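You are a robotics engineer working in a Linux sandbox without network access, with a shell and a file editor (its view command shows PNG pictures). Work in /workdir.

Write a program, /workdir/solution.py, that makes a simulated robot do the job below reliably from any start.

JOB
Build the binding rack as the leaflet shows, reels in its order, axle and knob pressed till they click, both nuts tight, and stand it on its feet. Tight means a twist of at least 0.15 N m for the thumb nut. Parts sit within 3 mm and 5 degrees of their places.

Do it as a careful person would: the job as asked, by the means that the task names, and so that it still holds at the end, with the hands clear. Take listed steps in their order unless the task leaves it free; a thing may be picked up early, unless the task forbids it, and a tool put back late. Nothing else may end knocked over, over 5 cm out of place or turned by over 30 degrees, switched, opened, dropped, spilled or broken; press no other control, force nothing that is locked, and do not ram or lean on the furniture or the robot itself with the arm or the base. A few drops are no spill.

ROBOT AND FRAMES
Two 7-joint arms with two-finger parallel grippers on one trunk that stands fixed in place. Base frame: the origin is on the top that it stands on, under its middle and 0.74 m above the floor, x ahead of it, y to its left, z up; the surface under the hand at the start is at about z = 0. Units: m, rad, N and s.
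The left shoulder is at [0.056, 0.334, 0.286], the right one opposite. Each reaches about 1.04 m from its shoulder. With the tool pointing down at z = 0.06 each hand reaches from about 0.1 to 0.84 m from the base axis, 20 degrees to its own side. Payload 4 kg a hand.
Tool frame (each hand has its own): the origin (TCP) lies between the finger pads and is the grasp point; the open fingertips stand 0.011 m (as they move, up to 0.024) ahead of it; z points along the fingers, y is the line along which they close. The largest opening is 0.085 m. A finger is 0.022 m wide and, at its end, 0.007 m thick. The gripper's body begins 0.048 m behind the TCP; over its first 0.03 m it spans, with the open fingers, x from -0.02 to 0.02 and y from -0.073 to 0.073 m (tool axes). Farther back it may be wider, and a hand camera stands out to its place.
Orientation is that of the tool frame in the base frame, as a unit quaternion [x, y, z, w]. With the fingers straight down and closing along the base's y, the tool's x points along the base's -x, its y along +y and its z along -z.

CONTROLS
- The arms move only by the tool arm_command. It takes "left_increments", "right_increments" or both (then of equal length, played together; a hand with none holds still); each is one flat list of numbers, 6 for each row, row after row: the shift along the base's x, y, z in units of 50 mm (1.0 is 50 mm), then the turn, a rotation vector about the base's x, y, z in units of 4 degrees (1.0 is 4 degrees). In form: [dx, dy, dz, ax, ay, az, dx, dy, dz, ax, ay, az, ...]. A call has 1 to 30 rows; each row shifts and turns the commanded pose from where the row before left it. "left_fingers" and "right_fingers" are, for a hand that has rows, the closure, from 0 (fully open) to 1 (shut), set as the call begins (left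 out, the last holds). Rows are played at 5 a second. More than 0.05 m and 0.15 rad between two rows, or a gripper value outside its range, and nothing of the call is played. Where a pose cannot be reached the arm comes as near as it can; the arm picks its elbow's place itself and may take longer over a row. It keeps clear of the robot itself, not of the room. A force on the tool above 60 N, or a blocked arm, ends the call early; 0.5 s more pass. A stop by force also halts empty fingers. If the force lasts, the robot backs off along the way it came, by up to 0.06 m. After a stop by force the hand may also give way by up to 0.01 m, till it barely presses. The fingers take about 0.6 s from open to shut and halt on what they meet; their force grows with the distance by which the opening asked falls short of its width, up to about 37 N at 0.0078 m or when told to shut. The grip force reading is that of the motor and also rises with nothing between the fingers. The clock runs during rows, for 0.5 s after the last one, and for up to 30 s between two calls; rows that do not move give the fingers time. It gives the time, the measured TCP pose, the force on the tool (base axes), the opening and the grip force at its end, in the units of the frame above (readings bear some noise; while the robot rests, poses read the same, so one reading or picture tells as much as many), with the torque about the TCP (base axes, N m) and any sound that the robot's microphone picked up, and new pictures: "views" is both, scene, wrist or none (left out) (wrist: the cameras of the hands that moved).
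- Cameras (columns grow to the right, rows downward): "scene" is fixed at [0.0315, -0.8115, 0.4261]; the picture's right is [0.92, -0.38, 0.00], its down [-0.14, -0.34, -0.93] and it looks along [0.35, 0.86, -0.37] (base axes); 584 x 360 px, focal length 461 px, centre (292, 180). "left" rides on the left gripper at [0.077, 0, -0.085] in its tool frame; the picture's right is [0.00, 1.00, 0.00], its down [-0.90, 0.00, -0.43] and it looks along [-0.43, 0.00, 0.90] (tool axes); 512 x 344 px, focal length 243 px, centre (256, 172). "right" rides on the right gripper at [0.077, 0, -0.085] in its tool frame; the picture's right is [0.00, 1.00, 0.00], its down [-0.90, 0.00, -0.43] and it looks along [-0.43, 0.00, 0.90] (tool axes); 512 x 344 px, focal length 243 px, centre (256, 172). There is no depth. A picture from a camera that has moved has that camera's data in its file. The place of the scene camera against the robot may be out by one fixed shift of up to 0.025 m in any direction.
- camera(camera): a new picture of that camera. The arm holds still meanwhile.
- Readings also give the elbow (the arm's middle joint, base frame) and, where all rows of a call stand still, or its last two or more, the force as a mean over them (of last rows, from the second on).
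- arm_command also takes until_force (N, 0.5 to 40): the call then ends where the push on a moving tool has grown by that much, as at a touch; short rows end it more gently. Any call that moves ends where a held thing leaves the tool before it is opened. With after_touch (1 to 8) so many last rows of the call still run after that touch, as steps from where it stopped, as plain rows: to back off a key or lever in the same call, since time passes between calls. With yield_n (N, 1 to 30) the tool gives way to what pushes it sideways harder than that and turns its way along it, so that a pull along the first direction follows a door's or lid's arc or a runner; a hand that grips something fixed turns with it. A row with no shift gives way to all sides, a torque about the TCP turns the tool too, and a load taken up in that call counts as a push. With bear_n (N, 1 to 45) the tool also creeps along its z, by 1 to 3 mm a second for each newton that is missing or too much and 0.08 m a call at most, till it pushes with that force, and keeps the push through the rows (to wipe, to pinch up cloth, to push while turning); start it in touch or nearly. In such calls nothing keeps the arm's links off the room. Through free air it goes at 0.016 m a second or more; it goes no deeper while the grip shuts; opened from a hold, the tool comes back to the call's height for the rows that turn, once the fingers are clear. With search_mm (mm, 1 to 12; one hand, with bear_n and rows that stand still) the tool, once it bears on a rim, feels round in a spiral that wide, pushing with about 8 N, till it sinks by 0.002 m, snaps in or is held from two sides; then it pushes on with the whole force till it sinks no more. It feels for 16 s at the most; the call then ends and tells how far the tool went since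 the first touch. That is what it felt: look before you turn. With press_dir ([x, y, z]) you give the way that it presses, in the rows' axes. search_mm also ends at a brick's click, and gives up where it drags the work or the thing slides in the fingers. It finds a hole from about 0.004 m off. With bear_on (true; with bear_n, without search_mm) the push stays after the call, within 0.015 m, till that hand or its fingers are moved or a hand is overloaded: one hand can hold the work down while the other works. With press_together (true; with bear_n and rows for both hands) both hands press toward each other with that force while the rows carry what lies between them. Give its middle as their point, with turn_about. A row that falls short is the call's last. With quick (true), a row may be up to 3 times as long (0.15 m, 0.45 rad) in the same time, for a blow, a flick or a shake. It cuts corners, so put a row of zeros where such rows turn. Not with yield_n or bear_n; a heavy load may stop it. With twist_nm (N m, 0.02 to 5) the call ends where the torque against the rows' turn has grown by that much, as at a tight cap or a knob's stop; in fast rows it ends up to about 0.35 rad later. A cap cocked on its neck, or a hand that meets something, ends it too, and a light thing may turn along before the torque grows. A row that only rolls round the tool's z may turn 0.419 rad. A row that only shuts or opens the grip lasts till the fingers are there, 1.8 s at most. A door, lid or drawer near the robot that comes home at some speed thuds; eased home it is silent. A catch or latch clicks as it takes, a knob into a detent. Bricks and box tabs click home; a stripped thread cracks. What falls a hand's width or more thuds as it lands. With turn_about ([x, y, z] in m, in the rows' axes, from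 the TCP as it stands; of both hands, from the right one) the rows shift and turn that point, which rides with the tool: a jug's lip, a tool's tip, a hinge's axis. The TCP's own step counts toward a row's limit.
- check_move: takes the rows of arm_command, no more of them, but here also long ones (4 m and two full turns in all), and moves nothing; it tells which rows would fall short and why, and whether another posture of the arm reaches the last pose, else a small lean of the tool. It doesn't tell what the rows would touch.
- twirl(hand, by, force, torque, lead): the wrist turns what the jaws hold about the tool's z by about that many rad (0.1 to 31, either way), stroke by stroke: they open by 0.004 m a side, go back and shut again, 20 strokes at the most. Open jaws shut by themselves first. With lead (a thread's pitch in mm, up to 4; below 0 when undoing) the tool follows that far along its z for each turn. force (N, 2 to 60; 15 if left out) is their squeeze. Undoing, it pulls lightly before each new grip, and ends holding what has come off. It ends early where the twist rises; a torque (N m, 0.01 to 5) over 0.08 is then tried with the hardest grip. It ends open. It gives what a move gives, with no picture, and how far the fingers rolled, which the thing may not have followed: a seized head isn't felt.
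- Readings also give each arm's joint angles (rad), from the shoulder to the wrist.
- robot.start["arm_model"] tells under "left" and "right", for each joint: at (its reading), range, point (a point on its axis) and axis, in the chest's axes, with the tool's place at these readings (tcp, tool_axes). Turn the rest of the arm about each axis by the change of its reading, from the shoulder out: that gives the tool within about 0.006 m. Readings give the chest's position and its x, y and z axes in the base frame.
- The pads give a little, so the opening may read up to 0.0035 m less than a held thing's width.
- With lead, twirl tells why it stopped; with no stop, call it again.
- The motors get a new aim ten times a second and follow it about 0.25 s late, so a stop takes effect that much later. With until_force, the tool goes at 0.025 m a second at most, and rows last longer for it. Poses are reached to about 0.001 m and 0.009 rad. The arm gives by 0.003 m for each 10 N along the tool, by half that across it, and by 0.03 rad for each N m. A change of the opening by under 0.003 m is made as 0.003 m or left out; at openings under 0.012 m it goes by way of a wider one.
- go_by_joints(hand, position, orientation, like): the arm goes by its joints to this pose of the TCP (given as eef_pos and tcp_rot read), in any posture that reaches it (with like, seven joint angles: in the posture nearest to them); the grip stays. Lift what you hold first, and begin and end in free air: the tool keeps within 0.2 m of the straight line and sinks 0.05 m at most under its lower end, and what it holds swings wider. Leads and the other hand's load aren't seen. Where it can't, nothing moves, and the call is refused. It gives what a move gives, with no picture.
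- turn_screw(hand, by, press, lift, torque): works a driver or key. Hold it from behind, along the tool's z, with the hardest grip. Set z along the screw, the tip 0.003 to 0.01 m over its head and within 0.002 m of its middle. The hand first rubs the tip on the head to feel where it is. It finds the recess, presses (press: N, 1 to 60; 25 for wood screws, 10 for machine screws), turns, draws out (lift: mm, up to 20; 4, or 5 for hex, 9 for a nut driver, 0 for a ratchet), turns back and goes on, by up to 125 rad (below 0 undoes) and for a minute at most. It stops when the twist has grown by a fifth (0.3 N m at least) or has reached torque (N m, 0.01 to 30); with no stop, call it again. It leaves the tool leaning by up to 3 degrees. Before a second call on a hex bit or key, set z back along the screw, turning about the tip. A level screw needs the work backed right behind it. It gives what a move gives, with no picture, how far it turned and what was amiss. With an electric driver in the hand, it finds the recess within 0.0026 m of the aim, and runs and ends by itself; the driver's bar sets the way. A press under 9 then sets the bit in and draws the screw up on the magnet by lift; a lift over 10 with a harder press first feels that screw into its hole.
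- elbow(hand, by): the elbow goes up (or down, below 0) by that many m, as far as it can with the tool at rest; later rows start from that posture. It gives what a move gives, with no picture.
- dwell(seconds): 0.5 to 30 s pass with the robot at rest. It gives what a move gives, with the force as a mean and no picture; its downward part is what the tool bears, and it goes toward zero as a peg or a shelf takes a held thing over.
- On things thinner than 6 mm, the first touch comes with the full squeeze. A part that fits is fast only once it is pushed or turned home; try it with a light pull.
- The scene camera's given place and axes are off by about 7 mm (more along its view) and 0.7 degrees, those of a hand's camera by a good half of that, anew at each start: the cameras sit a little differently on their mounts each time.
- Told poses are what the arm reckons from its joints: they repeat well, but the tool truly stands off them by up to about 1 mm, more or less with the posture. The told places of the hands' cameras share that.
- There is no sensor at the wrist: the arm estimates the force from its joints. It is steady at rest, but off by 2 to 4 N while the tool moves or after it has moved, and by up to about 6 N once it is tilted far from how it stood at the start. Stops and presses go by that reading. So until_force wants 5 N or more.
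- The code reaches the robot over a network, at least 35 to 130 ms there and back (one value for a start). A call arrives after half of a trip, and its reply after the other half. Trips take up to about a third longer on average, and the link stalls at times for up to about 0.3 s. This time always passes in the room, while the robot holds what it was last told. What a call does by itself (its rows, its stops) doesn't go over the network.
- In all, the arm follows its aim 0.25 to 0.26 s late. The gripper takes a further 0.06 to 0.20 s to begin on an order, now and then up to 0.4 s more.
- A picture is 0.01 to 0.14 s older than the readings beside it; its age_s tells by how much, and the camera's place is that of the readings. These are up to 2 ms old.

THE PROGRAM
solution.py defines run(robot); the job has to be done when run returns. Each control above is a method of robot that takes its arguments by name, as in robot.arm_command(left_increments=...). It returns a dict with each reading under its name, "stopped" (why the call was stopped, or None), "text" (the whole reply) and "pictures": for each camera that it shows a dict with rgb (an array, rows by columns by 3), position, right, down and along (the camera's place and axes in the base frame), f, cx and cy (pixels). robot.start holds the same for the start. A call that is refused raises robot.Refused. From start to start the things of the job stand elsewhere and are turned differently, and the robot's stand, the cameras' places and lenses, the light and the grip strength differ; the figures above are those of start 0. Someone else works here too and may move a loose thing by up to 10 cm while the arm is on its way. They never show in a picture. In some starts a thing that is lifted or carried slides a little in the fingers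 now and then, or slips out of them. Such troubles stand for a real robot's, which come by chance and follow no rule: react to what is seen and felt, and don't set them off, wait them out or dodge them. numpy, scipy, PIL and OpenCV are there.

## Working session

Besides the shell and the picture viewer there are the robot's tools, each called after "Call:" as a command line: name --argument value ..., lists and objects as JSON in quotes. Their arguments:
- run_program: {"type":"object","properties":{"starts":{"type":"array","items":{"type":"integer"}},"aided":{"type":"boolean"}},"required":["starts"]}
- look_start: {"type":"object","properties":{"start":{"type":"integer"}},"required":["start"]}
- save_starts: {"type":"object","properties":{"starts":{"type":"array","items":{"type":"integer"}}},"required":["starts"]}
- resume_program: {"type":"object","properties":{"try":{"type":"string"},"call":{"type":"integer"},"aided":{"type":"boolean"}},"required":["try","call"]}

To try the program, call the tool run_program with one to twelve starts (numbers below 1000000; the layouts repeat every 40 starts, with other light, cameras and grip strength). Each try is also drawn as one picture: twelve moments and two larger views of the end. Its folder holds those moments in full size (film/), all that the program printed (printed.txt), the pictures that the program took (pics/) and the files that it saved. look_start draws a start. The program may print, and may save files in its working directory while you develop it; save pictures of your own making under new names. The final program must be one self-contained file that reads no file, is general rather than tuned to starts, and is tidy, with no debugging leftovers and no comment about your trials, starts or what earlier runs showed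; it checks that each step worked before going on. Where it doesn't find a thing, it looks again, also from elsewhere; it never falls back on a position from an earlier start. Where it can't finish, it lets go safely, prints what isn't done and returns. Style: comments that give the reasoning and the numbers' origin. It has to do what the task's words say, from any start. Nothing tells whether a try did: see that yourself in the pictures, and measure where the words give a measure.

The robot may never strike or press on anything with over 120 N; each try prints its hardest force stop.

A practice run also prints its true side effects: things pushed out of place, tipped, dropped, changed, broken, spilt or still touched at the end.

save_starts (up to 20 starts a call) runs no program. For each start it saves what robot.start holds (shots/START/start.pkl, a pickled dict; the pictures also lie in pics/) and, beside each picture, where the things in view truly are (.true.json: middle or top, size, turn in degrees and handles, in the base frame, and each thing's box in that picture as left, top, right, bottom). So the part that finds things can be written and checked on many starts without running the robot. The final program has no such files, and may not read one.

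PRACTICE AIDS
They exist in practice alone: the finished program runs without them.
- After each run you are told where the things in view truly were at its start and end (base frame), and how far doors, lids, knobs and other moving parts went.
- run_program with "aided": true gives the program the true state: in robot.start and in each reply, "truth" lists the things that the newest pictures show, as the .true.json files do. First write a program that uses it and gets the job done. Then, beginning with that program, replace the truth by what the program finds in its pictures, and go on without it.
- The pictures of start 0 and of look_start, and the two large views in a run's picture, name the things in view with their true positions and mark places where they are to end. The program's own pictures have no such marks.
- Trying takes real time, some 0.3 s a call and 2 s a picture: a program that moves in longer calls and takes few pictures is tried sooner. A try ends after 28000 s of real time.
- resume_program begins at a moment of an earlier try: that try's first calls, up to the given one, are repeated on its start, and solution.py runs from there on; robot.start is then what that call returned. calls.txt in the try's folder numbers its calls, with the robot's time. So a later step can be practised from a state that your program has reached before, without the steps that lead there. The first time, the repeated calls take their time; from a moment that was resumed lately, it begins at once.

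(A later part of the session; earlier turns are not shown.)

View /workdir/tmp/a.png

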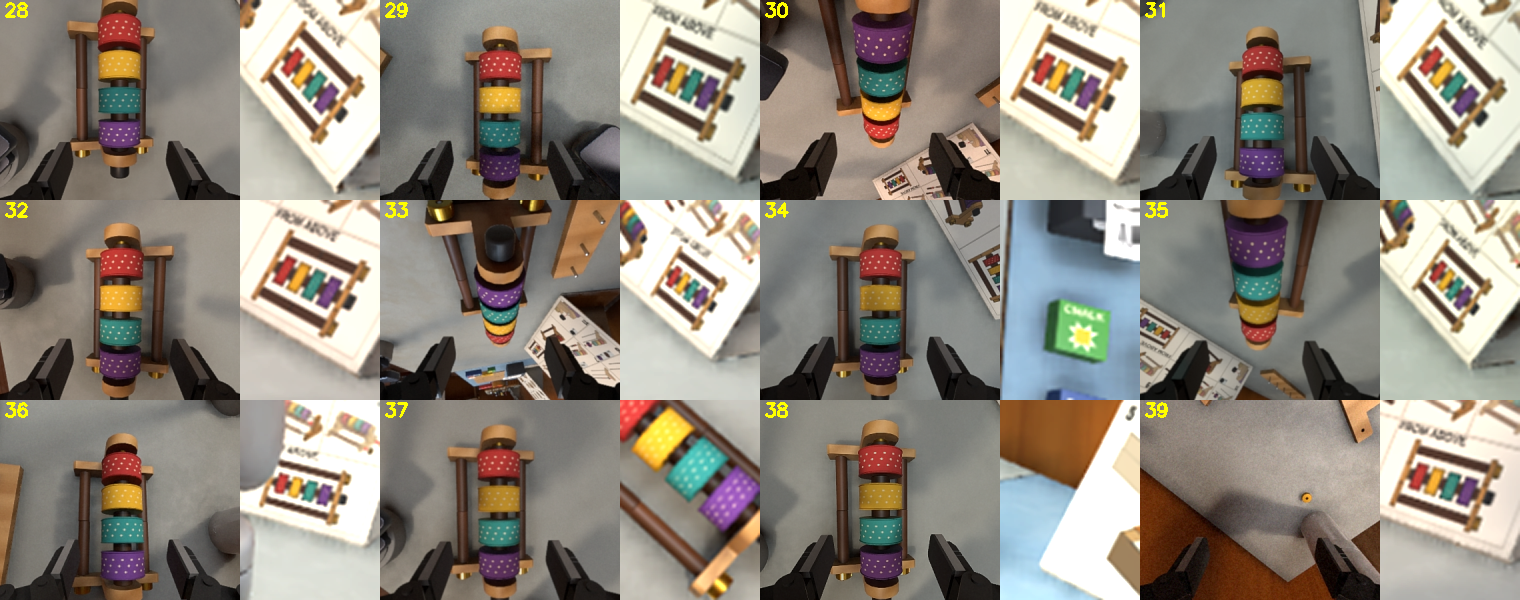

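Call:
run_program --starts '[401,404,408,411,415,418,422,425,429,432,436,439]' --aided false

```text
start 401: the program ran to its end; ended at 1508 s after 892 calls; force stops 0; side effects: none; picture: runs/042_start401/film.png
truly, at the start (base frame, m): rack frame middle [0.339, 0.13, 0.107], turned -173.0 degrees; spacer ring middle [-0.019, -0.086, 0.005], turned -150.0 degrees; binding reel middle [0.269, -0.019, 0.015], turned 72.0 degrees; spacer ring middle [0.183, 0.129, 0.005], turned -135.0 degrees; binding reel middle [0.29, -0.21, 0.015], turned -77.0 degrees; spacer ring middle [0.077, 0.03, 0.005], turned -149.0 degrees; binding reel middle [0.041, -0.227, 0.015], turned -158.0 degrees; spacer ring middle [0.07, -0.156, 0.005], turned -63.0 degrees; binding reel middle [0.155, -0.185, 0.015], turned 110.0 degrees; spacer ring middle [0.366, -0.025, 0.005], turned -150.0 degrees; rail sleeve middle [0.349, 0.42, 0.06], turned -107.0 degrees; rail sleeve middle [0.334, 0.372, 0.06], turned -107.0 degrees; rail sleeve middle [0.319, 0.324, 0.06], turned -107.0 degrees; rail sleeve middle [0.304, 0.276, 0.06], turned -107.0 degrees; end cheek middle [0.173, 0.616, 0.007], turned 167.0 degrees; reel axle middle [0.365, 0.47, 0.11], turned -107.0 degrees
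truly, at the end (base frame, m): rack frame middle [0.206, -0.014, 0.059], turned -44.0 degrees; spacer ring middle [0.153, -0.068, 0.091], turned -44.0 degrees; binding reel middle [0.252, 0.033, 0.092], turned 135.0 degrees; spacer ring middle [0.266, 0.047, 0.092], turned -44.0 degrees; binding reel middle [0.224, 0.004, 0.092], turned -45.0 degrees; spacer ring middle [0.181, -0.039, 0.091], turned -44.0 degrees; binding reel middle [0.195, -0.025, 0.091], turned 135.0 degrees; spacer ring middle [0.21, -0.01, 0.091], turned -45.0 degrees; binding reel middle [0.167, -0.054, 0.091], turned 135.0 degrees; spacer ring middle [0.238, 0.019, 0.091], turned -44.0 degrees; rail sleeve middle [0.204, 0.059, 0.018], turned -45.0 degrees; rail sleeve middle [0.279, -0.015, 0.018], turned -45.0 degrees; rail sleeve middle [0.143, -0.004, 0.018], turned -45.0 degrees; rail sleeve middle [0.218, -0.077, 0.018], turned -44.0 degrees; end cheek middle [0.145, -0.077, 0.059], turned -44.0 degrees; thumb nut middle [0.099, -0.05, 0.018], turned -44.0 degrees
The rack is built and stands on its feet.

start 404: the program ran to its end; ended at 1619 s after 963 calls; force stops 0; side effects: none; picture: runs/042_start404/film.png
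truly, at the start (base frame, m): rack frame middle [0.374, 0.14, 0.107], turned -10.0 degrees; spacer ring middle [0.101, -0.006, 0.005], turned -163.0 degrees; binding reel middle [0.287, -0.273, 0.015], turned 171.0 degrees; binding reel middle [0.458, -0.226, 0.015], turned 46.0 degrees; binding reel middle [0.149, 0.091, 0.015], turned 10.0 degrees; spacer ring middle [0.331, -0.339, 0.005], turned -90.0 degrees; binding reel middle [0.316, -0.138, 0.015], turned 55.0 degrees; spacer ring middle [0.447, -0.053, 0.005], turned -73.0 degrees; rail sleeve middle [0.514, 0.442, 0.06], turned -97.0 degrees; rail sleeve middle [0.509, 0.392, 0.06], turned -97.0 degrees; rail sleeve middle [0.503, 0.342, 0.06], turned -97.0 degrees; rail sleeve middle [0.497, 0.293, 0.06], turned -97.0 degrees; end cheek middle [0.183, 0.456, 0.007], turned 85.0 degrees; reel axle middle [0.52, 0.494, 0.11], turned -97.0 degrees; thumb nut middle [0.425, 0.488, 0.007], turned -171.0 degrees; thumb nut middle [0.332, 0.277, 0.007], turned -77.0 degrees
truly, at the end (base frame, m): rack frame middle [0.33, -0.011, 0.059], turned -16.0 degrees; spacer ring middle [0.331, -0.007, 0.092], turned 164.0 degrees; binding reel middle [0.348, 0.052, 0.091], turned 164.0 degrees; spacer ring middle [0.319, -0.045, 0.092], turned -17.0 degrees; binding reel middle [0.337, 0.013, 0.092], turned 164.0 degrees; binding reel middle [0.325, -0.026, 0.092], turned -15.0 degrees; spacer ring middle [0.308, -0.084, 0.092], turned 163.0 degrees; binding reel middle [0.314, -0.064, 0.092], turned -16.0 degrees; spacer ring middle [0.342, 0.033, 0.091], turned 163.0 degrees; rail sleeve middle [0.294, 0.051, 0.018], turned -16.0 degrees; rail sleeve middle [0.394, 0.022, 0.018], turned -16.0 degrees; rail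 sleeve middle [0.369, -0.062, 0.018], turned 164.0 degrees; rail sleeve middle [0.269, -0.032, 0.018], turned 164.0 degrees; end cheek middle [0.305, -0.095, 0.059], turned -16.0 degrees; reel axle middle [0.33, -0.012, 0.092], turned 164.0 degrees; thumb nut middle [0.251, -0.094, 0.019], turned 163.0 degrees
Mishap: the spacer slipped out of the right hand
Mishap: the sleeve slipped out of the left hand
Mishap: the cheek does not come to rest in its place
Mishap: the cheek does not come to rest in its place
The rack is built and stands on its feet.

start 408: the program ran to its end; ended at 1371 s after 800 calls; force stops 0; side effects: none; picture: runs/042_start408/film.png
truly, at the start (base frame, m): rack frame middle [0.266, 0.158, 0.107], turned 26.0 degrees; spacer ring middle [0.403, 0.218, 0.005], turned 127.0 degrees; binding reel middle [0.374, -0.188, 0.015], turned 164.0 degrees; spacer ring middle [0.283, 0.007, 0.005], turned -178.0 degrees; binding reel middle [0.333, -0.318, 0.015], turned -140.0 degrees; spacer ring middle [0.223, 0.041, 0.005], turned 94.0 degrees; binding reel middle [0.09, -0.217, 0.015], turned 108.0 degrees; spacer ring middle [0.227, -0.01, 0.005], turned 66.0 degrees; binding reel middle [0.43, -0.281, 0.015], turned -37.0 degrees; spacer ring middle [0.283, -0.096, 0.005], turned -142.0 degrees; rail sleeve middle [0.426, 0.468, 0.06], turned -109.0 degrees; rail sleeve middle [0.41, 0.42, 0.06], turned -109.0 degrees; rail sleeve middle [0.394, 0.373, 0.06], turned -109.0 degrees; rail sleeve middle [0.378, 0.326, 0.06], turned -109.0 degrees; end cheek middle [0.218, 0.501, 0.007], turned -62.0 degrees; reel axle middle [0.443, 0.518, 0.11], turned -109.0 degrees
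truly, at the end (base frame, m): rack frame middle [0.325, 0.002, 0.059], turned 21.0 degrees; spacer ring middle [0.324, 0.006, 0.091], turned -159.0 degrees; binding reel middle [0.302, 0.063, 0.091], turned -159.0 degrees; spacer ring middle [0.295, 0.082, 0.091], turned 21.0 degrees; binding reel middle [0.317, 0.025, 0.091], turned 21.0 degrees; spacer ring middle [0.309, 0.045, 0.091], turned -159.0 degrees; binding reel middle [0.331, -0.013, 0.092], turned 22.0 degrees; spacer ring middle [0.338, -0.031, 0.092], turned 22.0 degrees; binding reel middle [0.346, -0.05, 0.092], turned -158.0 degrees; spacer ring middle [0.353, -0.069, 0.092], turned -159.0 degrees; rail sleeve middle [0.29, -0.052, 0.018], turned -159.0 degrees; rail sleeve middle [0.387, -0.014, 0.018], turned -159.0 degrees; rail sleeve middle [0.356, 0.067, 0.018], turned 21.0 degrees; rail sleeve middle [0.259, 0.03, 0.018], turned -159.0 degrees; end cheek middle [0.357, -0.08, 0.059], turned 21.0 degrees; reel axle middle [0.326, 0.002, 0.092], turned -159.0 degrees
The rack is built and stands on its feet.

start 411: the program ran to its end; ended at 1365 s after 821 calls; force stops 0; side effects: none; picture: runs/042_start411/film.png
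truly, at the start (base frame, m): rack frame middle [0.331, -0.036, 0.107], turned -64.0 degrees; spacer ring middle [0.209, 0.122, 0.005], turned 157.0 degrees; binding reel middle [0.165, -0.1, 0.015], turned -77.0 degrees; spacer ring middle [0.459, -0.026, 0.005], turned -63.0 degrees; binding reel middle [0.318, -0.365, 0.015], turned 114.0 degrees; spacer ring middle [0.32, -0.202, 0.005], turned 121.0 degrees; binding reel middle [0.245, -0.226, 0.015], turned 123.0 degrees; spacer ring middle [0.479, -0.298, 0.005], turned -170.0 degrees; binding reel middle [0.402, -0.224, 0.015], turned -9.0 degrees; spacer ring middle [0.176, -0.345, 0.005], turned 175.0 degrees; rail sleeve middle [0.538, 0.262, 0.06], turned -111.0 degrees; rail sleeve middle [0.52, 0.215, 0.06], turned -111.0 degrees; rail sleeve middle [0.501, 0.169, 0.06], turned -111.0 degrees; rail sleeve middle [0.483, 0.122, 0.06], turned -111.0 degrees; end cheek middle [0.329, 0.176, 0.007], turned -76.0 degrees; reel axle middle [0.557, 0.311, 0.11], turned -111.0 degrees
truly, at the end (base frame, m): rack frame middle [0.204, -0.117, 0.059], turned -45.0 degrees; spacer ring middle [0.207, -0.114, 0.092], turned 135.0 degrees; binding reel middle [0.25, -0.071, 0.092], turned 135.0 degrees; spacer ring middle [0.151, -0.171, 0.091], turned -45.0 degrees; binding reel middle [0.221, -0.1, 0.092], turned 135.0 degrees; spacer ring middle [0.264, -0.056, 0.092], turned 135.0 degrees; binding reel middle [0.193, -0.128, 0.092], turned 135.0 degrees; spacer ring middle [0.179, -0.143, 0.092], turned -45.0 degrees; binding reel middle [0.165, -0.157, 0.091], turned -48.0 degrees; spacer ring middle [0.236, -0.085, 0.092], turned 135.0 degrees; rail sleeve middle [0.215, -0.18, 0.018], turned 135.0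 degrees; rail sleeve middle [0.141, -0.107, 0.018], turned -40.0 degrees; rail sleeve middle [0.276, -0.118, 0.019], turned 135.0 degrees; rail sleeve middle [0.203, -0.045, 0.018], turned 135.0 degrees; end cheek middle [0.143, -0.18, 0.059], turned -45.0 degrees; reel axle middle [0.204, -0.117, 0.092], turned -17.0 degrees
The rack is built and stands on its feet.

start 415: the program ran to its end; ended at 1427 s after 882 calls; force stops 0; side effects: none; picture: runs/042_start415/film.png
truly, at the start (base frame, m): rack frame middle [0.386, 0.06, 0.107], turned 63.0 degrees; spacer ring middle [0.37, -0.2, 0.005], turned -72.0 degrees; spacer ring middle [0.45, -0.322, 0.005], turned -3.0 degrees; binding reel middle [0.519, -0.361, 0.015], turned 176.0 degrees; spacer ring middle [0.308, -0.158, 0.005], turned 105.0 degrees; binding reel middle [0.229, 0.068, 0.015], turned 142.0 degrees; spacer ring middle [0.186, -0.142, 0.005], turned -144.0 degrees; binding reel middle [0.471, -0.181, 0.015], turned 82.0 degrees; spacer ring middle [0.49, -0.246, 0.005], turned 162.0 degrees; rail sleeve middle [0.475, 0.367, 0.06], turned -90.0 degrees; rail sleeve middle [0.475, 0.317, 0.06], turned -90.0 degrees; rail sleeve middle [0.475, 0.267, 0.06], turned -90.0 degrees; rail sleeve middle [0.475, 0.217, 0.06], turned -90.0 degrees; end cheek middle [0.337, 0.326, 0.007], turned -52.0 degrees; reel axle middle [0.475, 0.42, 0.11], turned -90.0 degrees; thumb nut middle [0.567, 0.243, 0.007], turned 114.0 degrees
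truly, at the end (base frame, m): rack frame middle [0.207, -0.068, 0.059], turned -45.0 degrees; spacer ring middle [0.211, -0.064, 0.091], turned 134.0 degrees; binding reel middle [0.253, -0.022, 0.091], turned 136.0 degrees; spacer ring middle [0.181, -0.093, 0.091], turned 135.0 degrees; binding reel middle [0.225, -0.05, 0.091], turned -45.0 degrees; spacer ring middle [0.239, -0.036, 0.091], turned 135.0 degrees; binding reel middle [0.196, -0.079, 0.091], turned -45.0 degrees; spacer ring middle [0.267, -0.007, 0.091], turned -45.0 degrees; binding reel middle [0.167, -0.107, 0.091], turned -45.0 degrees; spacer ring middle [0.153, -0.122, 0.091], turned 135.0 degrees; rail sleeve middle [0.206, 0.004, 0.018], turned -45.0 degrees; rail sleeve middle [0.144, -0.057, 0.018], turned 135.0 degrees; rail sleeve middle [0.217, -0.131, 0.018], turned 135.0 degrees; rail sleeve middle [0.279, -0.069, 0.019], turned -45.0 degrees; end cheek middle [0.145, -0.13, 0.059], turned -45.0 degrees; reel axle middle [0.206, -0.068, 0.092], turned 135.0 degrees
The rack is built and stands on its feet.

start 418: the program ran to its end; ended at 1305 s after 809 calls; force stops 0; side effects: none; picture: runs/042_start418/film.png
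truly, at the start (base frame, m): rack frame middle [0.221, 0.046, 0.107], turned 8.0 degrees; spacer ring middle [0.226, 0.157, 0.005], turned -60.0 degrees; binding reel middle [0.296, -0.267, 0.015], turned 162.0 degrees; spacer ring middle [0.368, 0.052, 0.005], turned -2.0 degrees; binding reel middle [0.149, -0.209, 0.015], turned -58.0 degrees; spacer ring middle [0.407, -0.267, 0.005], turned -136.0 degrees; binding reel middle [0.369, -0.088, 0.015], turned 76.0 degrees; spacer ring middle [0.224, -0.059, 0.005], turned 87.0 degrees; binding reel middle [0.488, -0.34, 0.015], turned 63.0 degrees; rail sleeve middle [0.46, 0.42, 0.06], turned -103.0 degrees; rail sleeve middle [0.449, 0.372, 0.06], turned -103.0 degrees; rail sleeve middle [0.438, 0.323, 0.06], turned -103.0 degrees; rail sleeve middle [0.426, 0.274, 0.06], turned -103.0 degrees; end cheek middle [0.244, 0.299, 0.007], turned -171.0 degrees; reel axle middle [0.472, 0.472, 0.11], turned -103.0 degrees; thumb nut middle [0.329, 0.096, 0.007], turned 178.0 degrees
truly, at the end (base frame, m): rack frame middle [0.396, -0.066, 0.059], turned 46.0 degrees; spacer ring middle [0.335, -0.007, 0.091], turned 44.0 degrees; binding reel middle [0.35, -0.021, 0.091], turned -135.0 degrees; spacer ring middle [0.364, -0.035, 0.091], turned 46.0 degrees; binding reel middle [0.379, -0.049, 0.092], turned 45.0 degrees; spacer ring middle [0.451, -0.119, 0.092], turned 45.0 degrees; binding reel middle [0.408, -0.077, 0.092], turned 46.0 degrees; spacer ring middle [0.393, -0.063, 0.092], turned -134.0 degrees; binding reel middle [0.436, -0.105, 0.092], turned -135.0 degrees; spacer ring middle [0.422, -0.091, 0.092], turned 47.0 degrees; rail sleeve middle [0.387, -0.13, 0.019], turned -134.0 degrees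; rail sleeve middle [0.46, -0.055, 0.019], turned -134.0 degrees; rail sleeve middle [0.397, 0.005, 0.019], turned 46.0 degrees; rail sleeve middle [0.325, -0.069, 0.018], turned -135.0 degrees; end cheek middle [0.459, -0.128, 0.059], turned 46.0 degrees; reel axle middle [0.397, -0.067, 0.092], turned -134.0 degrees
The rack is built and stands on its feet.

start 422: the program ran to its end; ended at 1637 s after 952 calls; force stops 0; side effects: none; picture: runs/042_start422/film.png
truly, at the start (base frame, m): rack frame middle [0.249, 0.266, 0.107], turned -36.0 degrees; spacer ring middle [0.425, -0.104, 0.005], turned 49.0 degrees; binding reel middle [0.445, -0.444, 0.015], turned -39.0 degrees; spacer ring middle [0.3, -0.096, 0.005], turned 67.0 degrees; binding reel middle [0.197, -0.378, 0.015], turned -9.0 degrees; spacer ring middle [0.257, -0.251, 0.005], turned -172.0 degrees; binding reel middle [0.027, -0.207, 0.015], turned -87.0 degrees; spacer ring middle [0.386, 0.101, 0.005], turned -61.0 degrees; spacer ring middle [0.303, -0.428, 0.005], turned 56.0 degrees; rail sleeve middle [0.425, 0.332, 0.06], turned -77.0 degrees; rail sleeve middle [0.436, 0.284, 0.06], turned -77.0 degrees; rail sleeve middle [0.447, 0.235, 0.06], turned -77.0 degrees; rail sleeve middle [0.458, 0.186, 0.06], turned -77.0 degrees; end cheek middle [0.253, 0.062, 0.007], turned -157.0 degrees; reel axle middle [0.413, 0.384, 0.11], turned -77.0 degrees; thumb nut middle [0.264, 0.408, 0.007], turned 141.0 degrees
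truly, at the end (base frame, m): rack frame middle [0.21, 0.109, 0.059], turned -26.0 degrees; spacer ring middle [0.211, 0.112, 0.092], turned 154.0 degrees; binding reel middle [0.238, 0.167, 0.092], turned 154.0 degrees; spacer ring middle [0.229, 0.149, 0.092], turned 154.0 degrees; binding reel middle [0.22, 0.13, 0.092], turned -26.0 degrees; spacer ring middle [0.194, 0.076, 0.091], turned 154.0 degrees; binding reel middle [0.203, 0.094, 0.092], turned 153.0 degrees; binding reel middle [0.185, 0.058, 0.091], turned 154.0 degrees; spacer ring middle [0.176, 0.04, 0.091], turned -26.0 degrees; rail sleeve middle [0.241, 0.052, 0.019], turned -26.0 degrees; rail sleeve middle [0.279, 0.13, 0.019], turned -26.0 degrees; end cheek middle [0.172, 0.029, 0.059], turned -26.0 degrees; reel axle middle [0.209, 0.108, 0.092], turned 84.0 degrees; thumb nut middle [0.212, -0.006, 0.019], turned 154.0 degrees; thumb nut middle [0.119, 0.04, 0.018], turned 154.0 degrees; axle knob middle [0.163, 0.013, 0.092], turned 155.0 degrees
Mishap: the spacer is no longer where it was
Mishap: the spacer does not come to rest in its place
Mishap: no free way leads to the place for the spacer
The rack is built and stands on its feet.

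start 425: the program ran to its end; ended at 1336 s after 820 calls; force stops 0; side effects: none; picture: runs/042_start425/film.png
truly, at the start (base frame, m): rack frame middle [0.356, -0.011, 0.107], turned -89.0 degrees; spacer ring middle [0.405, -0.357, 0.005], turned 111.0 degrees; binding reel middle [0.242, -0.026, 0.015], turned -178.0 degrees; spacer ring middle [0.581, 0.169, 0.005], turned -172.0 degrees; binding reel middle [0.321, -0.221, 0.015], turned -142.0 degrees; spacer ring middle [0.376, -0.129, 0.005], turned -71.0 degrees; binding reel middle [0.117, -0.08, 0.015], turned -155.0 degrees; spacer ring middle [0.207, -0.27, 0.005], turned -140.0 degrees; binding reel middle [0.319, -0.36, 0.015], turned 144.0 degrees; spacer ring middle [0.201, -0.429, 0.005], turned 136.0 degrees; rail sleeve middle [0.461, 0.264, 0.06], turned -92.0 degrees; rail sleeve middle [0.46, 0.214, 0.06], turned -92.0 degrees; rail sleeve middle [0.458, 0.164, 0.06], turned -92.0 degrees; rail sleeve middle [0.457, 0.114, 0.06], turned -92.0 degrees; end cheek middle [0.311, 0.179, 0.007], turned 68.0 degrees; reel axle middle [0.463, 0.317, 0.11], turned -92.0 degrees
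truly, at the end (base frame, m): rack frame middle [0.164, -0.066, 0.059], turned -45.0 degrees; spacer ring middle [0.196, -0.034, 0.091], turned 135.0 degrees; binding reel middle [0.21, -0.019, 0.091], turned 138.0 degrees; spacer ring middle [0.11, -0.119, 0.091], turned 135.0 degrees; binding reel middle [0.18, -0.048, 0.091], turned -44.0 degrees; spacer ring middle [0.167, -0.063, 0.091], turned -45.0 degrees; binding reel middle [0.152, -0.077, 0.091], turned 134.0 degrees; spacer ring middle [0.138, -0.091, 0.091], turned 134.0 degrees; binding reel middle [0.124, -0.105, 0.091], turned 135.0 degrees; spacer ring middle [0.224, -0.005, 0.091], turned 135.0 degrees; rail sleeve middle [0.162, 0.007, 0.017], turned -45.0 degrees; rail sleeve middle [0.236, -0.067, 0.019], turned 135.0 degrees; rail sleeve middle [0.174, -0.129, 0.018], turned -45.0 degrees; rail sleeve middle [0.101, -0.056, 0.018], turned -45.0 degrees; end cheek middle [0.102, -0.128, 0.059], turned -45.0 degrees; reel axle middle [0.163, -0.066, 0.092], turned -45.0 degrees
The rack is built and stands on its feet.

start 429: the program ran to its end; ended at 1416 s after 846 calls; force stops 0; side effects: none; picture: runs/042_start429/film.png
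truly, at the start (base frame, m): rack frame middle [0.349, -0.059, 0.107], turned -87.0 degrees; spacer ring middle [0.236, -0.142, 0.005], turned 167.0 degrees; binding reel middle [0.325, -0.344, 0.015], turned -136.0 degrees; spacer ring middle [0.421, -0.233, 0.005], turned 44.0 degrees; binding reel middle [0.56, -0.434, 0.015], turned -10.0 degrees; spacer ring middle [0.444, -0.091, 0.005], turned -48.0 degrees; binding reel middle [0.435, -0.343, 0.015], turned 90.0 degrees; spacer ring middle [0.299, -0.437, 0.005], turned 68.0 degrees; binding reel middle [0.353, -0.212, 0.015], turned 110.0 degrees; spacer ring middle [0.179, -0.228, 0.005], turned -88.0 degrees; rail sleeve middle [0.427, 0.331, 0.06], turned -83.0 degrees; rail sleeve middle [0.433, 0.281, 0.06], turned -83.0 degrees; rail sleeve middle [0.439, 0.232, 0.06], turned -83.0 degrees; rail sleeve middle [0.445, 0.182, 0.06], turned -83.0 degrees; end cheek middle [0.162, 0.179, 0.007], turned -74.0 degrees; reel axle middle [0.421, 0.383, 0.11], turned -83.0 degrees
truly, at the end (base frame, m): rack frame middle [0.162, 0.066, 0.059], turned -134.0 degrees; spacer ring middle [0.165, 0.063, 0.091], turned 46.0 degrees; binding reel middle [0.209, 0.02, 0.091], turned -134.0 degrees; spacer ring middle [0.136, 0.091, 0.091], turned 46.0 degrees; binding reel middle [0.179, 0.049, 0.091], turned 46.0 degrees; spacer ring middle [0.107, 0.118, 0.091], turned -134.0 degrees; binding reel middle [0.15, 0.077, 0.091], turned 46.0 degrees; binding reel middle [0.122, 0.105, 0.091], turned 46.0 degrees; rail sleeve middle [0.099, 0.054, 0.018], turned -134.0 degrees; rail sleeve middle [0.171, 0.129, 0.018], turned -134.0 degrees; rail sleeve middle [0.162, -0.006, 0.019], turned -134.0 degrees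; rail sleeve middle [0.233, 0.068, 0.018], turned -134.0 degrees; end cheek middle [0.099, 0.127, 0.059], turned -134.0 degrees; reel axle middle [0.161, 0.066, 0.092], turned -134.0 degrees; thumb nut middle [0.053, 0.099, 0.018], turned 46.0 degrees; axle knob middle [0.086, 0.139, 0.092], turned -134.0 degrees
Mishap: the fingers did not close on the nut
The rack is built and stands on its feet.

start 432: the program ran to its end; ended at 1359 s after 812 calls; force stops 0; side effects: none; picture: runs/042_start432/film.png
truly, at the start (base frame, m): rack frame middle [0.262, 0.069, 0.107], turned -1.0 degrees; spacer ring middle [0.429, 0.067, 0.005], turned 103.0 degrees; binding reel middle [0.322, -0.441, 0.015], turned -124.0 degrees; spacer ring middle [0.358, -0.094, 0.005], turned -180.0 degrees; binding reel middle [0.454, -0.334, 0.015], turned 9.0 degrees; spacer ring middle [0.465, -0.133, 0.005], turned 104.0 degrees; binding reel middle [0.396, -0.244, 0.015], turned 23.0 degrees; spacer ring middle [0.45, -0.022, 0.005], turned 29.0 degrees; binding reel middle [0.174, -0.131, 0.015], turned -118.0 degrees; spacer ring middle [0.095, -0.222, 0.005], turned 133.0 degrees; rail sleeve middle [0.477, 0.345, 0.06], turned -95.0 degrees; rail sleeve middle [0.472, 0.295, 0.06], turned -95.0 degrees; rail sleeve middle [0.468, 0.245, 0.06], turned -95.0 degrees; rail sleeve middle [0.463, 0.195, 0.06], turned -95.0 degrees; end cheek middle [0.34, 0.244, 0.007], turned 80.0 degrees; reel axle middle [0.482, 0.398, 0.11], turned -95.0 degrees
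truly, at the end (base frame, m): rack frame middle [0.232, -0.093, 0.059], turned -10.0 degrees; spacer ring middle [0.246, -0.009, 0.091], turned 170.0 degrees; binding reel middle [0.242, -0.029, 0.092], turned -10.0 degrees; spacer ring middle [0.232, -0.09, 0.091], turned 170.0 degrees; binding reel middle [0.235, -0.07, 0.091], turned -9.0 degrees; spacer ring middle [0.225, -0.129, 0.091], turned 169.0 degrees; binding reel middle [0.229, -0.109, 0.091], turned -10.0 degrees; spacer ring middle [0.239, -0.049, 0.091], turned -10.0 degrees; binding reel middle [0.222, -0.149, 0.091], turned 169.0 degrees; spacer ring middle [0.218, -0.168, 0.091], turned -10.0 degrees; rail sleeve middle [0.276, -0.139, 0.018], turned 170.0 degrees; rail sleeve middle [0.174, -0.121, 0.018], turned 170.0 degrees; rail sleeve middle [0.291, -0.053, 0.018], turned 170.0 degrees; rail sleeve middle [0.189, -0.035, 0.018], turned 170.0 degrees; end cheek middle [0.216, -0.18, 0.059], turned -10.0 degrees; reel axle middle [0.231, -0.094, 0.092], turned 170.0 degrees
Mishap: the teal reel is no longer where it was
The rack is built and stands on its feet.

start 436: the program ran to its end; ended at 2577 s after 1356 calls; force stops 0; side effects: none; picture: runs/042_start436/film.png
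truly, at the start (base frame, m): rack frame middle [0.292, 0.136, 0.107], turned -177.0 degrees; spacer ring middle [0.441, -0.065, 0.005], turned -138.0 degrees; binding reel middle [0.212, -0.162, 0.015], turned -17.0 degrees; spacer ring middle [0.47, -0.204, 0.005], turned 45.0 degrees; binding reel middle [0.415, -0.279, 0.015], turned -12.0 degrees; spacer ring middle [0.408, 0.211, 0.005], turned 88.0 degrees; binding reel middle [0.4, -0.19, 0.015], turned 119.0 degrees; spacer ring middle [0.459, 0.041, 0.005], turned -110.0 degrees; binding reel middle [0.215, -0.259, 0.015], turned 26.0 degrees; rail sleeve middle [0.507, 0.376, 0.06], turned -96.0 degrees; rail sleeve middle [0.502, 0.326, 0.06], turned -96.0 degrees; rail sleeve middle [0.498, 0.276, 0.06], turned -96.0 degrees; rail sleeve middle [0.493, 0.226, 0.06], turned -96.0 degrees; end cheek middle [0.16, 0.524, 0.007], turned -14.0 degrees; reel axle middle [0.513, 0.428, 0.11], turned -96.0 degrees; rail holder middle [0.503, 0.328, 0.02], turned -96.0 degrees
truly, at the end (base frame, m): rack frame middle [0.2, 0.202, 0.107], turned 179.0 degrees; binding reel middle [0.2, 0.168, 0.042], turned -78.0 degrees; binding reel middle [0.201, 0.169, 0.082], turned -12.0 degrees; rail sleeve middle [0.253, 0.242, 0.058], turned -172.0 degrees; rail sleeve middle [0.253, 0.242, 0.145], turned -130.0 degrees; end cheek middle [0.201, 0.202, 0.195], turned 179.0 degrees; thumb nut middle [0.698, 0.636, 0.007], turned -177.0 degrees; axle knob middle [0.321, -0.15, 0.01], turned 27.0 degrees; thread box middle [0.21, -0.61, 0.015], turned -2.0 degrees; address label middle [0.445, -0.64, 0.075], turned -90.0 degrees
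Mishap: the nut slipped out of the left hand
Mishap: the frame is no longer where it was
Mishap: the nut is nowhere to be seen
Mishap: the hands cannot get at the nut as they need to
Mishap: the nut is no longer where it was
Mishap: the nut is no longer where it was
Mishap: the hands cannot get at the nut as they need to
Stopped: that did not get better with more tries. Not done: nut, knob, standing the rack up

start 439: the program ran to its end; ended at 1373 s after 825 calls; force stops 0; side effects: none; picture: runs/042_start439/film.png
truly, at the start (base frame, m): rack frame middle [0.336, -0.119, 0.107], turned 160.0 degrees; spacer ring middle [0.304, -0.373, 0.005], turned 71.0 degrees; binding reel middle [0.194, -0.306, 0.015], turned 38.0 degrees; spacer ring middle [0.496, -0.023, 0.005], turned 147.0 degrees; binding reel middle [0.416, -0.472, 0.015], turned -123.0 degrees; spacer ring middle [0.493, -0.156, 0.005], turned 82.0 degrees; spacer ring middle [0.422, 0.007, 0.005], turned 176.0 degrees; binding reel middle [0.623, -0.415, 0.015], turned -162.0 degrees; spacer ring middle [0.194, -0.472, 0.005], turned 76.0 degrees; rail sleeve middle [0.484, 0.252, 0.06], turned -88.0 degrees; rail sleeve middle [0.486, 0.202, 0.06], turned -88.0 degrees; rail sleeve middle [0.488, 0.152, 0.06], turned -88.0 degrees; rail sleeve middle [0.49, 0.102, 0.06], turned -88.0 degrees; end cheek middle [0.234, 0.057, 0.007], turned 169.0 degrees; reel axle middle [0.482, 0.305, 0.11], turned -88.0 degrees; thumb nut middle [0.562, 0.213, 0.007], turned 100.0 degrees
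truly, at the end (base frame, m): rack frame middle [0.357, 0.066, 0.059], turned -179.0 degrees; binding reel middle [0.359, 0.001, 0.091], turned 1.0 degrees; binding reel middle [0.358, 0.041, 0.091], turned -178.0 degrees; binding reel middle [0.357, 0.082, 0.091], turned 1.0 degrees; binding reel middle [0.356, 0.122, 0.092], turned -178.0 degrees; rail sleeve middle [0.41, 0.017, 0.018], turned 1.0 degrees; rail sleeve middle [0.307, 0.015, 0.018], turned 1.0 degrees; rail sleeve middle [0.408, 0.105, 0.018], turned 1.0 degrees; rail sleeve middle [0.304, 0.102, 0.018], turned 0.0 degrees; end cheek middle [0.356, 0.154, 0.059], turned -179.0 degrees; reel axle middle [0.357, 0.067, 0.092], turned -178.0 degrees; thumb nut middle [0.303, 0.166, 0.019], turned -178.0 degrees; thumb nut middle [0.407, 0.169, 0.018], turned 2.0 degrees
Mishap: the spacer is no longer where it was
The rack is built and stands on its feet.
```

```bash
cd /workdir && cmp solution.py final_v2.py && echo same && ls runs | tail -15 && ls runs/042_start436 && cat runs/042_start436/printed.txt && ls runs/042_start436/pics | wc -l && tail -40 runs/042_start436/calls.txt | cut -c1-200
```

```text
same
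039_start39
040_start39
041_start39
042_start401
042_start404
042_start408
042_start411
042_start415
042_start418
042_start422
042_start425
042_start429
042_start432
042_start436
042_start439
calls.txt
film
film.png
pics
printed.txt
solution.py
Mishap: the nut slipped out of the left hand
Mishap: the frame is no longer where it was
Mishap: the nut is nowhere to be seen
Mishap: the hands cannot get at the nut as they need to
Mishap: the nut is no longer where it was
Mishap: the nut is no longer where it was
Mishap: the hands cannot get at the nut as they need to
Stopped: that did not get better with more tries. Not done: nut, knob, standing the rack up
562
1317 2481.9 s arm_command
1318 2482.0 s camera
1319 2489.2 s go_by_joints
1320 2489.9 s arm_command
1321 2490.0 s camera
1322 2501.1 s go_by_joints
1323 2501.9 s arm_command
1324 2501.9 s camera
1325 2508.0 s go_by_joints
1326 2513.8 s go_by_joints
1327 2514.6 s arm_command
1328 2514.7 s camera
1329 2519.6 s go_by_joints
1330 2520.4 s arm_command
1331 2520.5 s camera
1332 2526.2 s go_by_joints
1333 2526.9 s arm_command
1334 2527.0 s camera
1335 2529.3 s go_by_joints
1336 2530.1 s arm_command
1337 2530.1 s camera
1338 2540.8 s go_by_joints
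1339 2541.6 s arm_command
1340 2541.7 s camera
1341 2545.4 s go_by_joints
1342 2546.2 s arm_command
1343 2546.2 s camera
1344 2549.9 s go_by_joints
1345 2550.7 s arm_command
1346 2550.8 s camera
1347 2554.4 s go_by_joints
1348 2555.2 s arm_command
1349 2555.2 s camera
1350 2559.0 s go_by_joints
1351 2559.8 s arm_command
1352 2559.8 s camera
1353 2563.6 s go_by_joints
1354 2564.4 s arm_command
1355 2564.5 s camera
1356 2577.1 s go_by_joints
```

View /workdir/runs/042_start436/film.png

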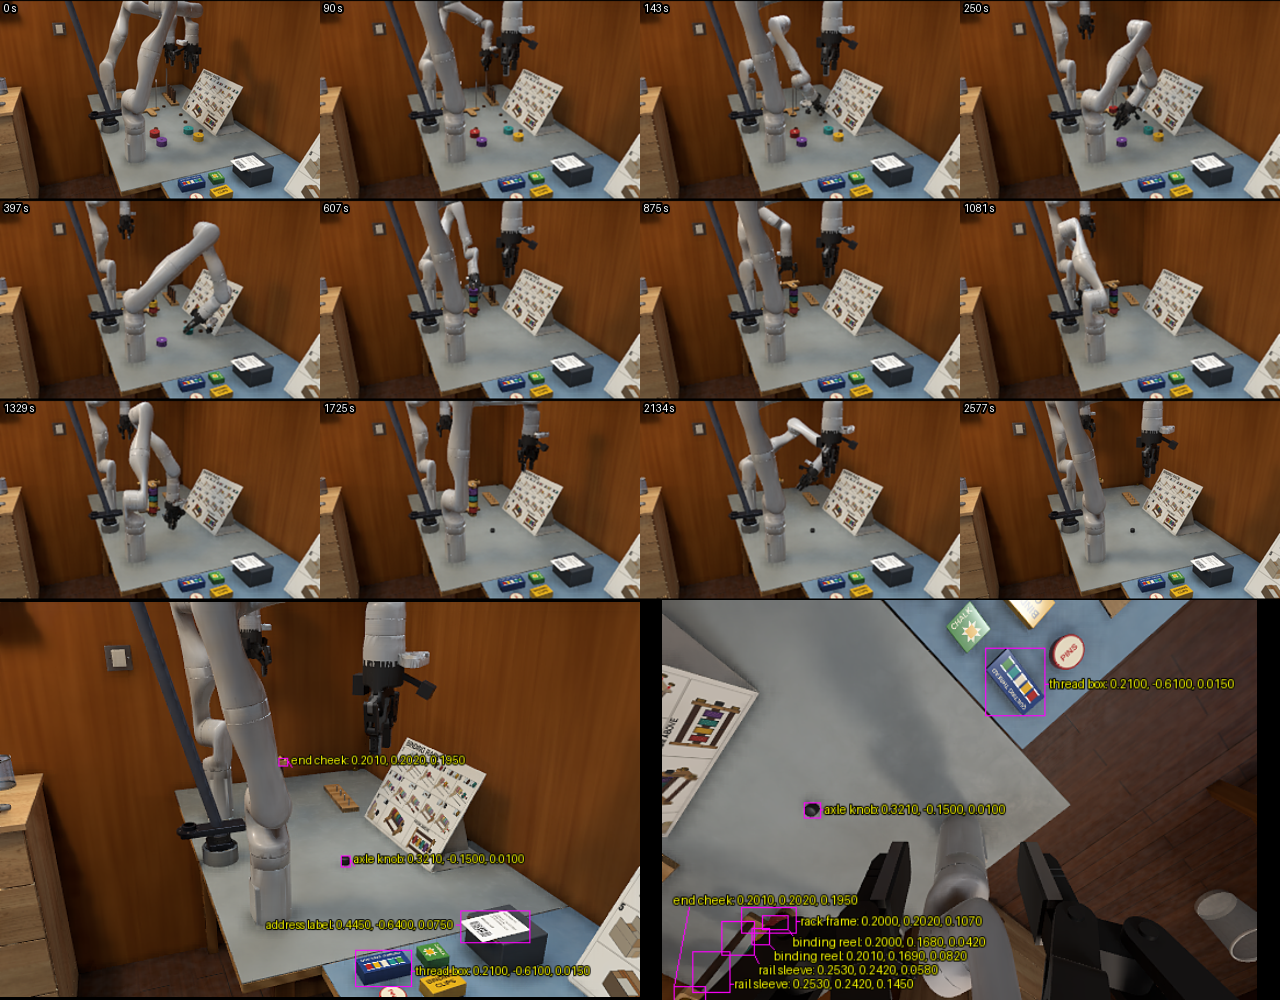

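```bash
cd /workdir && grep -n -v -E "arm_command|camera|go_by_joints" runs/042_start436/calls.txt | head -30; ls runs/042_start436/pics | grep png | tr '\n' ' ' | cut -c1-6000; cat tmp/m.py; cat runs/042_start436/pics/$(ls runs/042_start436/pics | grep json | sed -n 100p)
```

```text
000_left.png 000_right.png 000_scene.png 004_right.png 008_right.png 012_right.png 016_right.png 019_left.png 023_left.png 027_left.png 030_left.png 036_left.png 040_left.png 053_left.png 084_left.png 087_left.png 1000_left.png 1003_left.png 1010_right.png 1013_right.png 1016_right.png 1019_right.png 101_left.png 1023_left.png 1026_left.png 1029_left.png 1032_left.png 1035_left.png 1038_left.png 1041_left.png 1044_left.png 1048_left.png 1051_left.png 1055_left.png 1058_left.png 1061_left.png 1064_left.png 1067_left.png 1070_left.png 1073_left.png 1076_left.png 1079_left.png 1082_left.png 1085_left.png 1088_left.png 1092_left.png 1095_left.png 1098_left.png 1101_left.png 1104_left.png 1107_left.png 1110_left.png 1113_left.png 1116_left.png 1119_left.png 1122_left.png 1125_left.png 1130_right.png 1133_right.png 1136_right.png 1139_right.png 1144_left.png 1147_left.png 1150_left.png 1153_left.png 1156_left.png 1159_left.png 1162_left.png 1165_left.png 1168_left.png 1171_left.png 1175_left.png 1186_left.png 1190_left.png 1196_left.png 1199_left.png 1202_left.png 1206_left.png 1210_left.png 1214_left.png 1217_left.png 121_right.png 1221_left.png 1225_left.png 1228_left.png 1231_left.png 1234_left.png 1237_left.png 1240_left.png 1243_left.png 1246_left.png 1249_left.png 124_right.png 1252_left.png 1257_right.png 1261_right.png 1264_right.png 1267_right.png 1271_left.png 1274_left.png 1277_left.png 1280_left.png 1283_left.png 1286_left.png 1289_left.png 1292_left.png 1295_left.png 1298_left.png 1301_left.png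 1304_left.png 1307_left.png 1311_left.png 1316_left.png 1320_left.png 1323_left.png 1326_left.png 1329_left.png 1332_left.png 1335_left.png 1338_left.png 1341_left.png 1344_left.png 1347_left.png 1350_left.png 1353_left.png 1356_left.png 1359_left.png 1362_left.png 1365_left.png 1368_left.png 1372_left.png 1375_left.png 1378_left.png 1383_right.png 1386_right.png 1389_right.png 1393_right.png 1397_left.png 1400_left.png 1403_left.png 1406_left.png 1409_left.png 140_right.png 1412_left.png 1415_left.png 1418_left.png 1421_left.png 1424_left.png 155_right.png 158_right.png 171_right.png 186_right.png 189_right.png 200_right.png 216_left.png 219_left.png 231_left.png 245_right.png 248_right.png 259_right.png 274_right.png 277_right.png 288_right.png 305_right.png 308_right.png 318_right.png 332_right.png 335_right.png 347_right.png 362_left.png 365_left.png 376_left.png 396_left.png 399_left.png 409_left.png 425_left.png 428_left.png 439_left.png 454_left.png 458_left.png 468_left.png 483_left.png 486_left.png 497_left.png 513_left.png 516_left.png 529_left.png 532_left.png 535_left.png 540_left.png 543_left.png 546_left.png 549_left.png 553_left.png 557_left.png 562_left.png 566_left.png 571_left.png 575_left.png 578_left.png 581_left.png 584_left.png 587_left.png 591_left.png 594_left.png 597_left.png 600_left.png 603_left.png 607_left.png 611_left.png 618_right.png 621_right.png 624_right.png 627_right.png 631_left.png 634_left.png 638_left.png 641_left.png 644_left.png 647_left.png 650_left.png 656_right.png 659_right.png 671_right.png 684_right.png 694_left.png 797_right.png 800_right.png 810_right.png 826_right.png 833_left.png 836_left.png 839_left.png 842_left.png 845_left.png 848_left.png 852_left.png 855_left.png 858_left.png 861_left.png 865_left.png 869_left.png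 872_left.png 875_left.png 878_left.png 882_left.png 885_left.png 888_left.png 895_right.png 898_right.png 901_right.png 904_right.png 908_left.png 911_left.png 914_left.png 917_left.png 921_left.png 924_left.png 927_left.png 930_left.png 933_left.png 936_left.png 939_left.png 942_left.png 945_left.png 948_left.png 951_left.png 954_left.png 957_left.png 960_left.png 963_left.png 966_left.png 971_left.png 975_left.png 978_left.png 981_left.png 984_left.png 987_left.png 990_left.png 993_left.png 997_left.png 
import sys,glob,cv2,numpy as np
run,cols,scale=sys.argv[1],int(sys.argv[2]),float(sys.argv[3])
ims=[]
for n in sys.argv[4:]:
    f=glob.glob(f'runs/{run}/pics/{int(n):03d}_*.png')[0]
    im=cv2.resize(cv2.imread(f),None,fx=scale,fy=scale); cv2.putText(im,f.split('/')[-1],(5,15),0,0.5,(0,255,255)); ims.append(im)
while len(ims)%cols: ims.append(ims[0]*0)
cv2.imwrite('tmp/a.png',np.vstack([np.hstack(ims[i:i+cols]) for i in range(0,len(ims),cols)]))
{"position": [0.3281, 0.2202, 0.4147], "right": [0.0049, -1.0, 0.0045], "down": [-0.9025, -0.0025, 0.4308], "along": [-0.4308, -0.0061, -0.9025], "f": 243.2, "cx": 256.0, "cy": 172.0, "age_s": 0.11}
```

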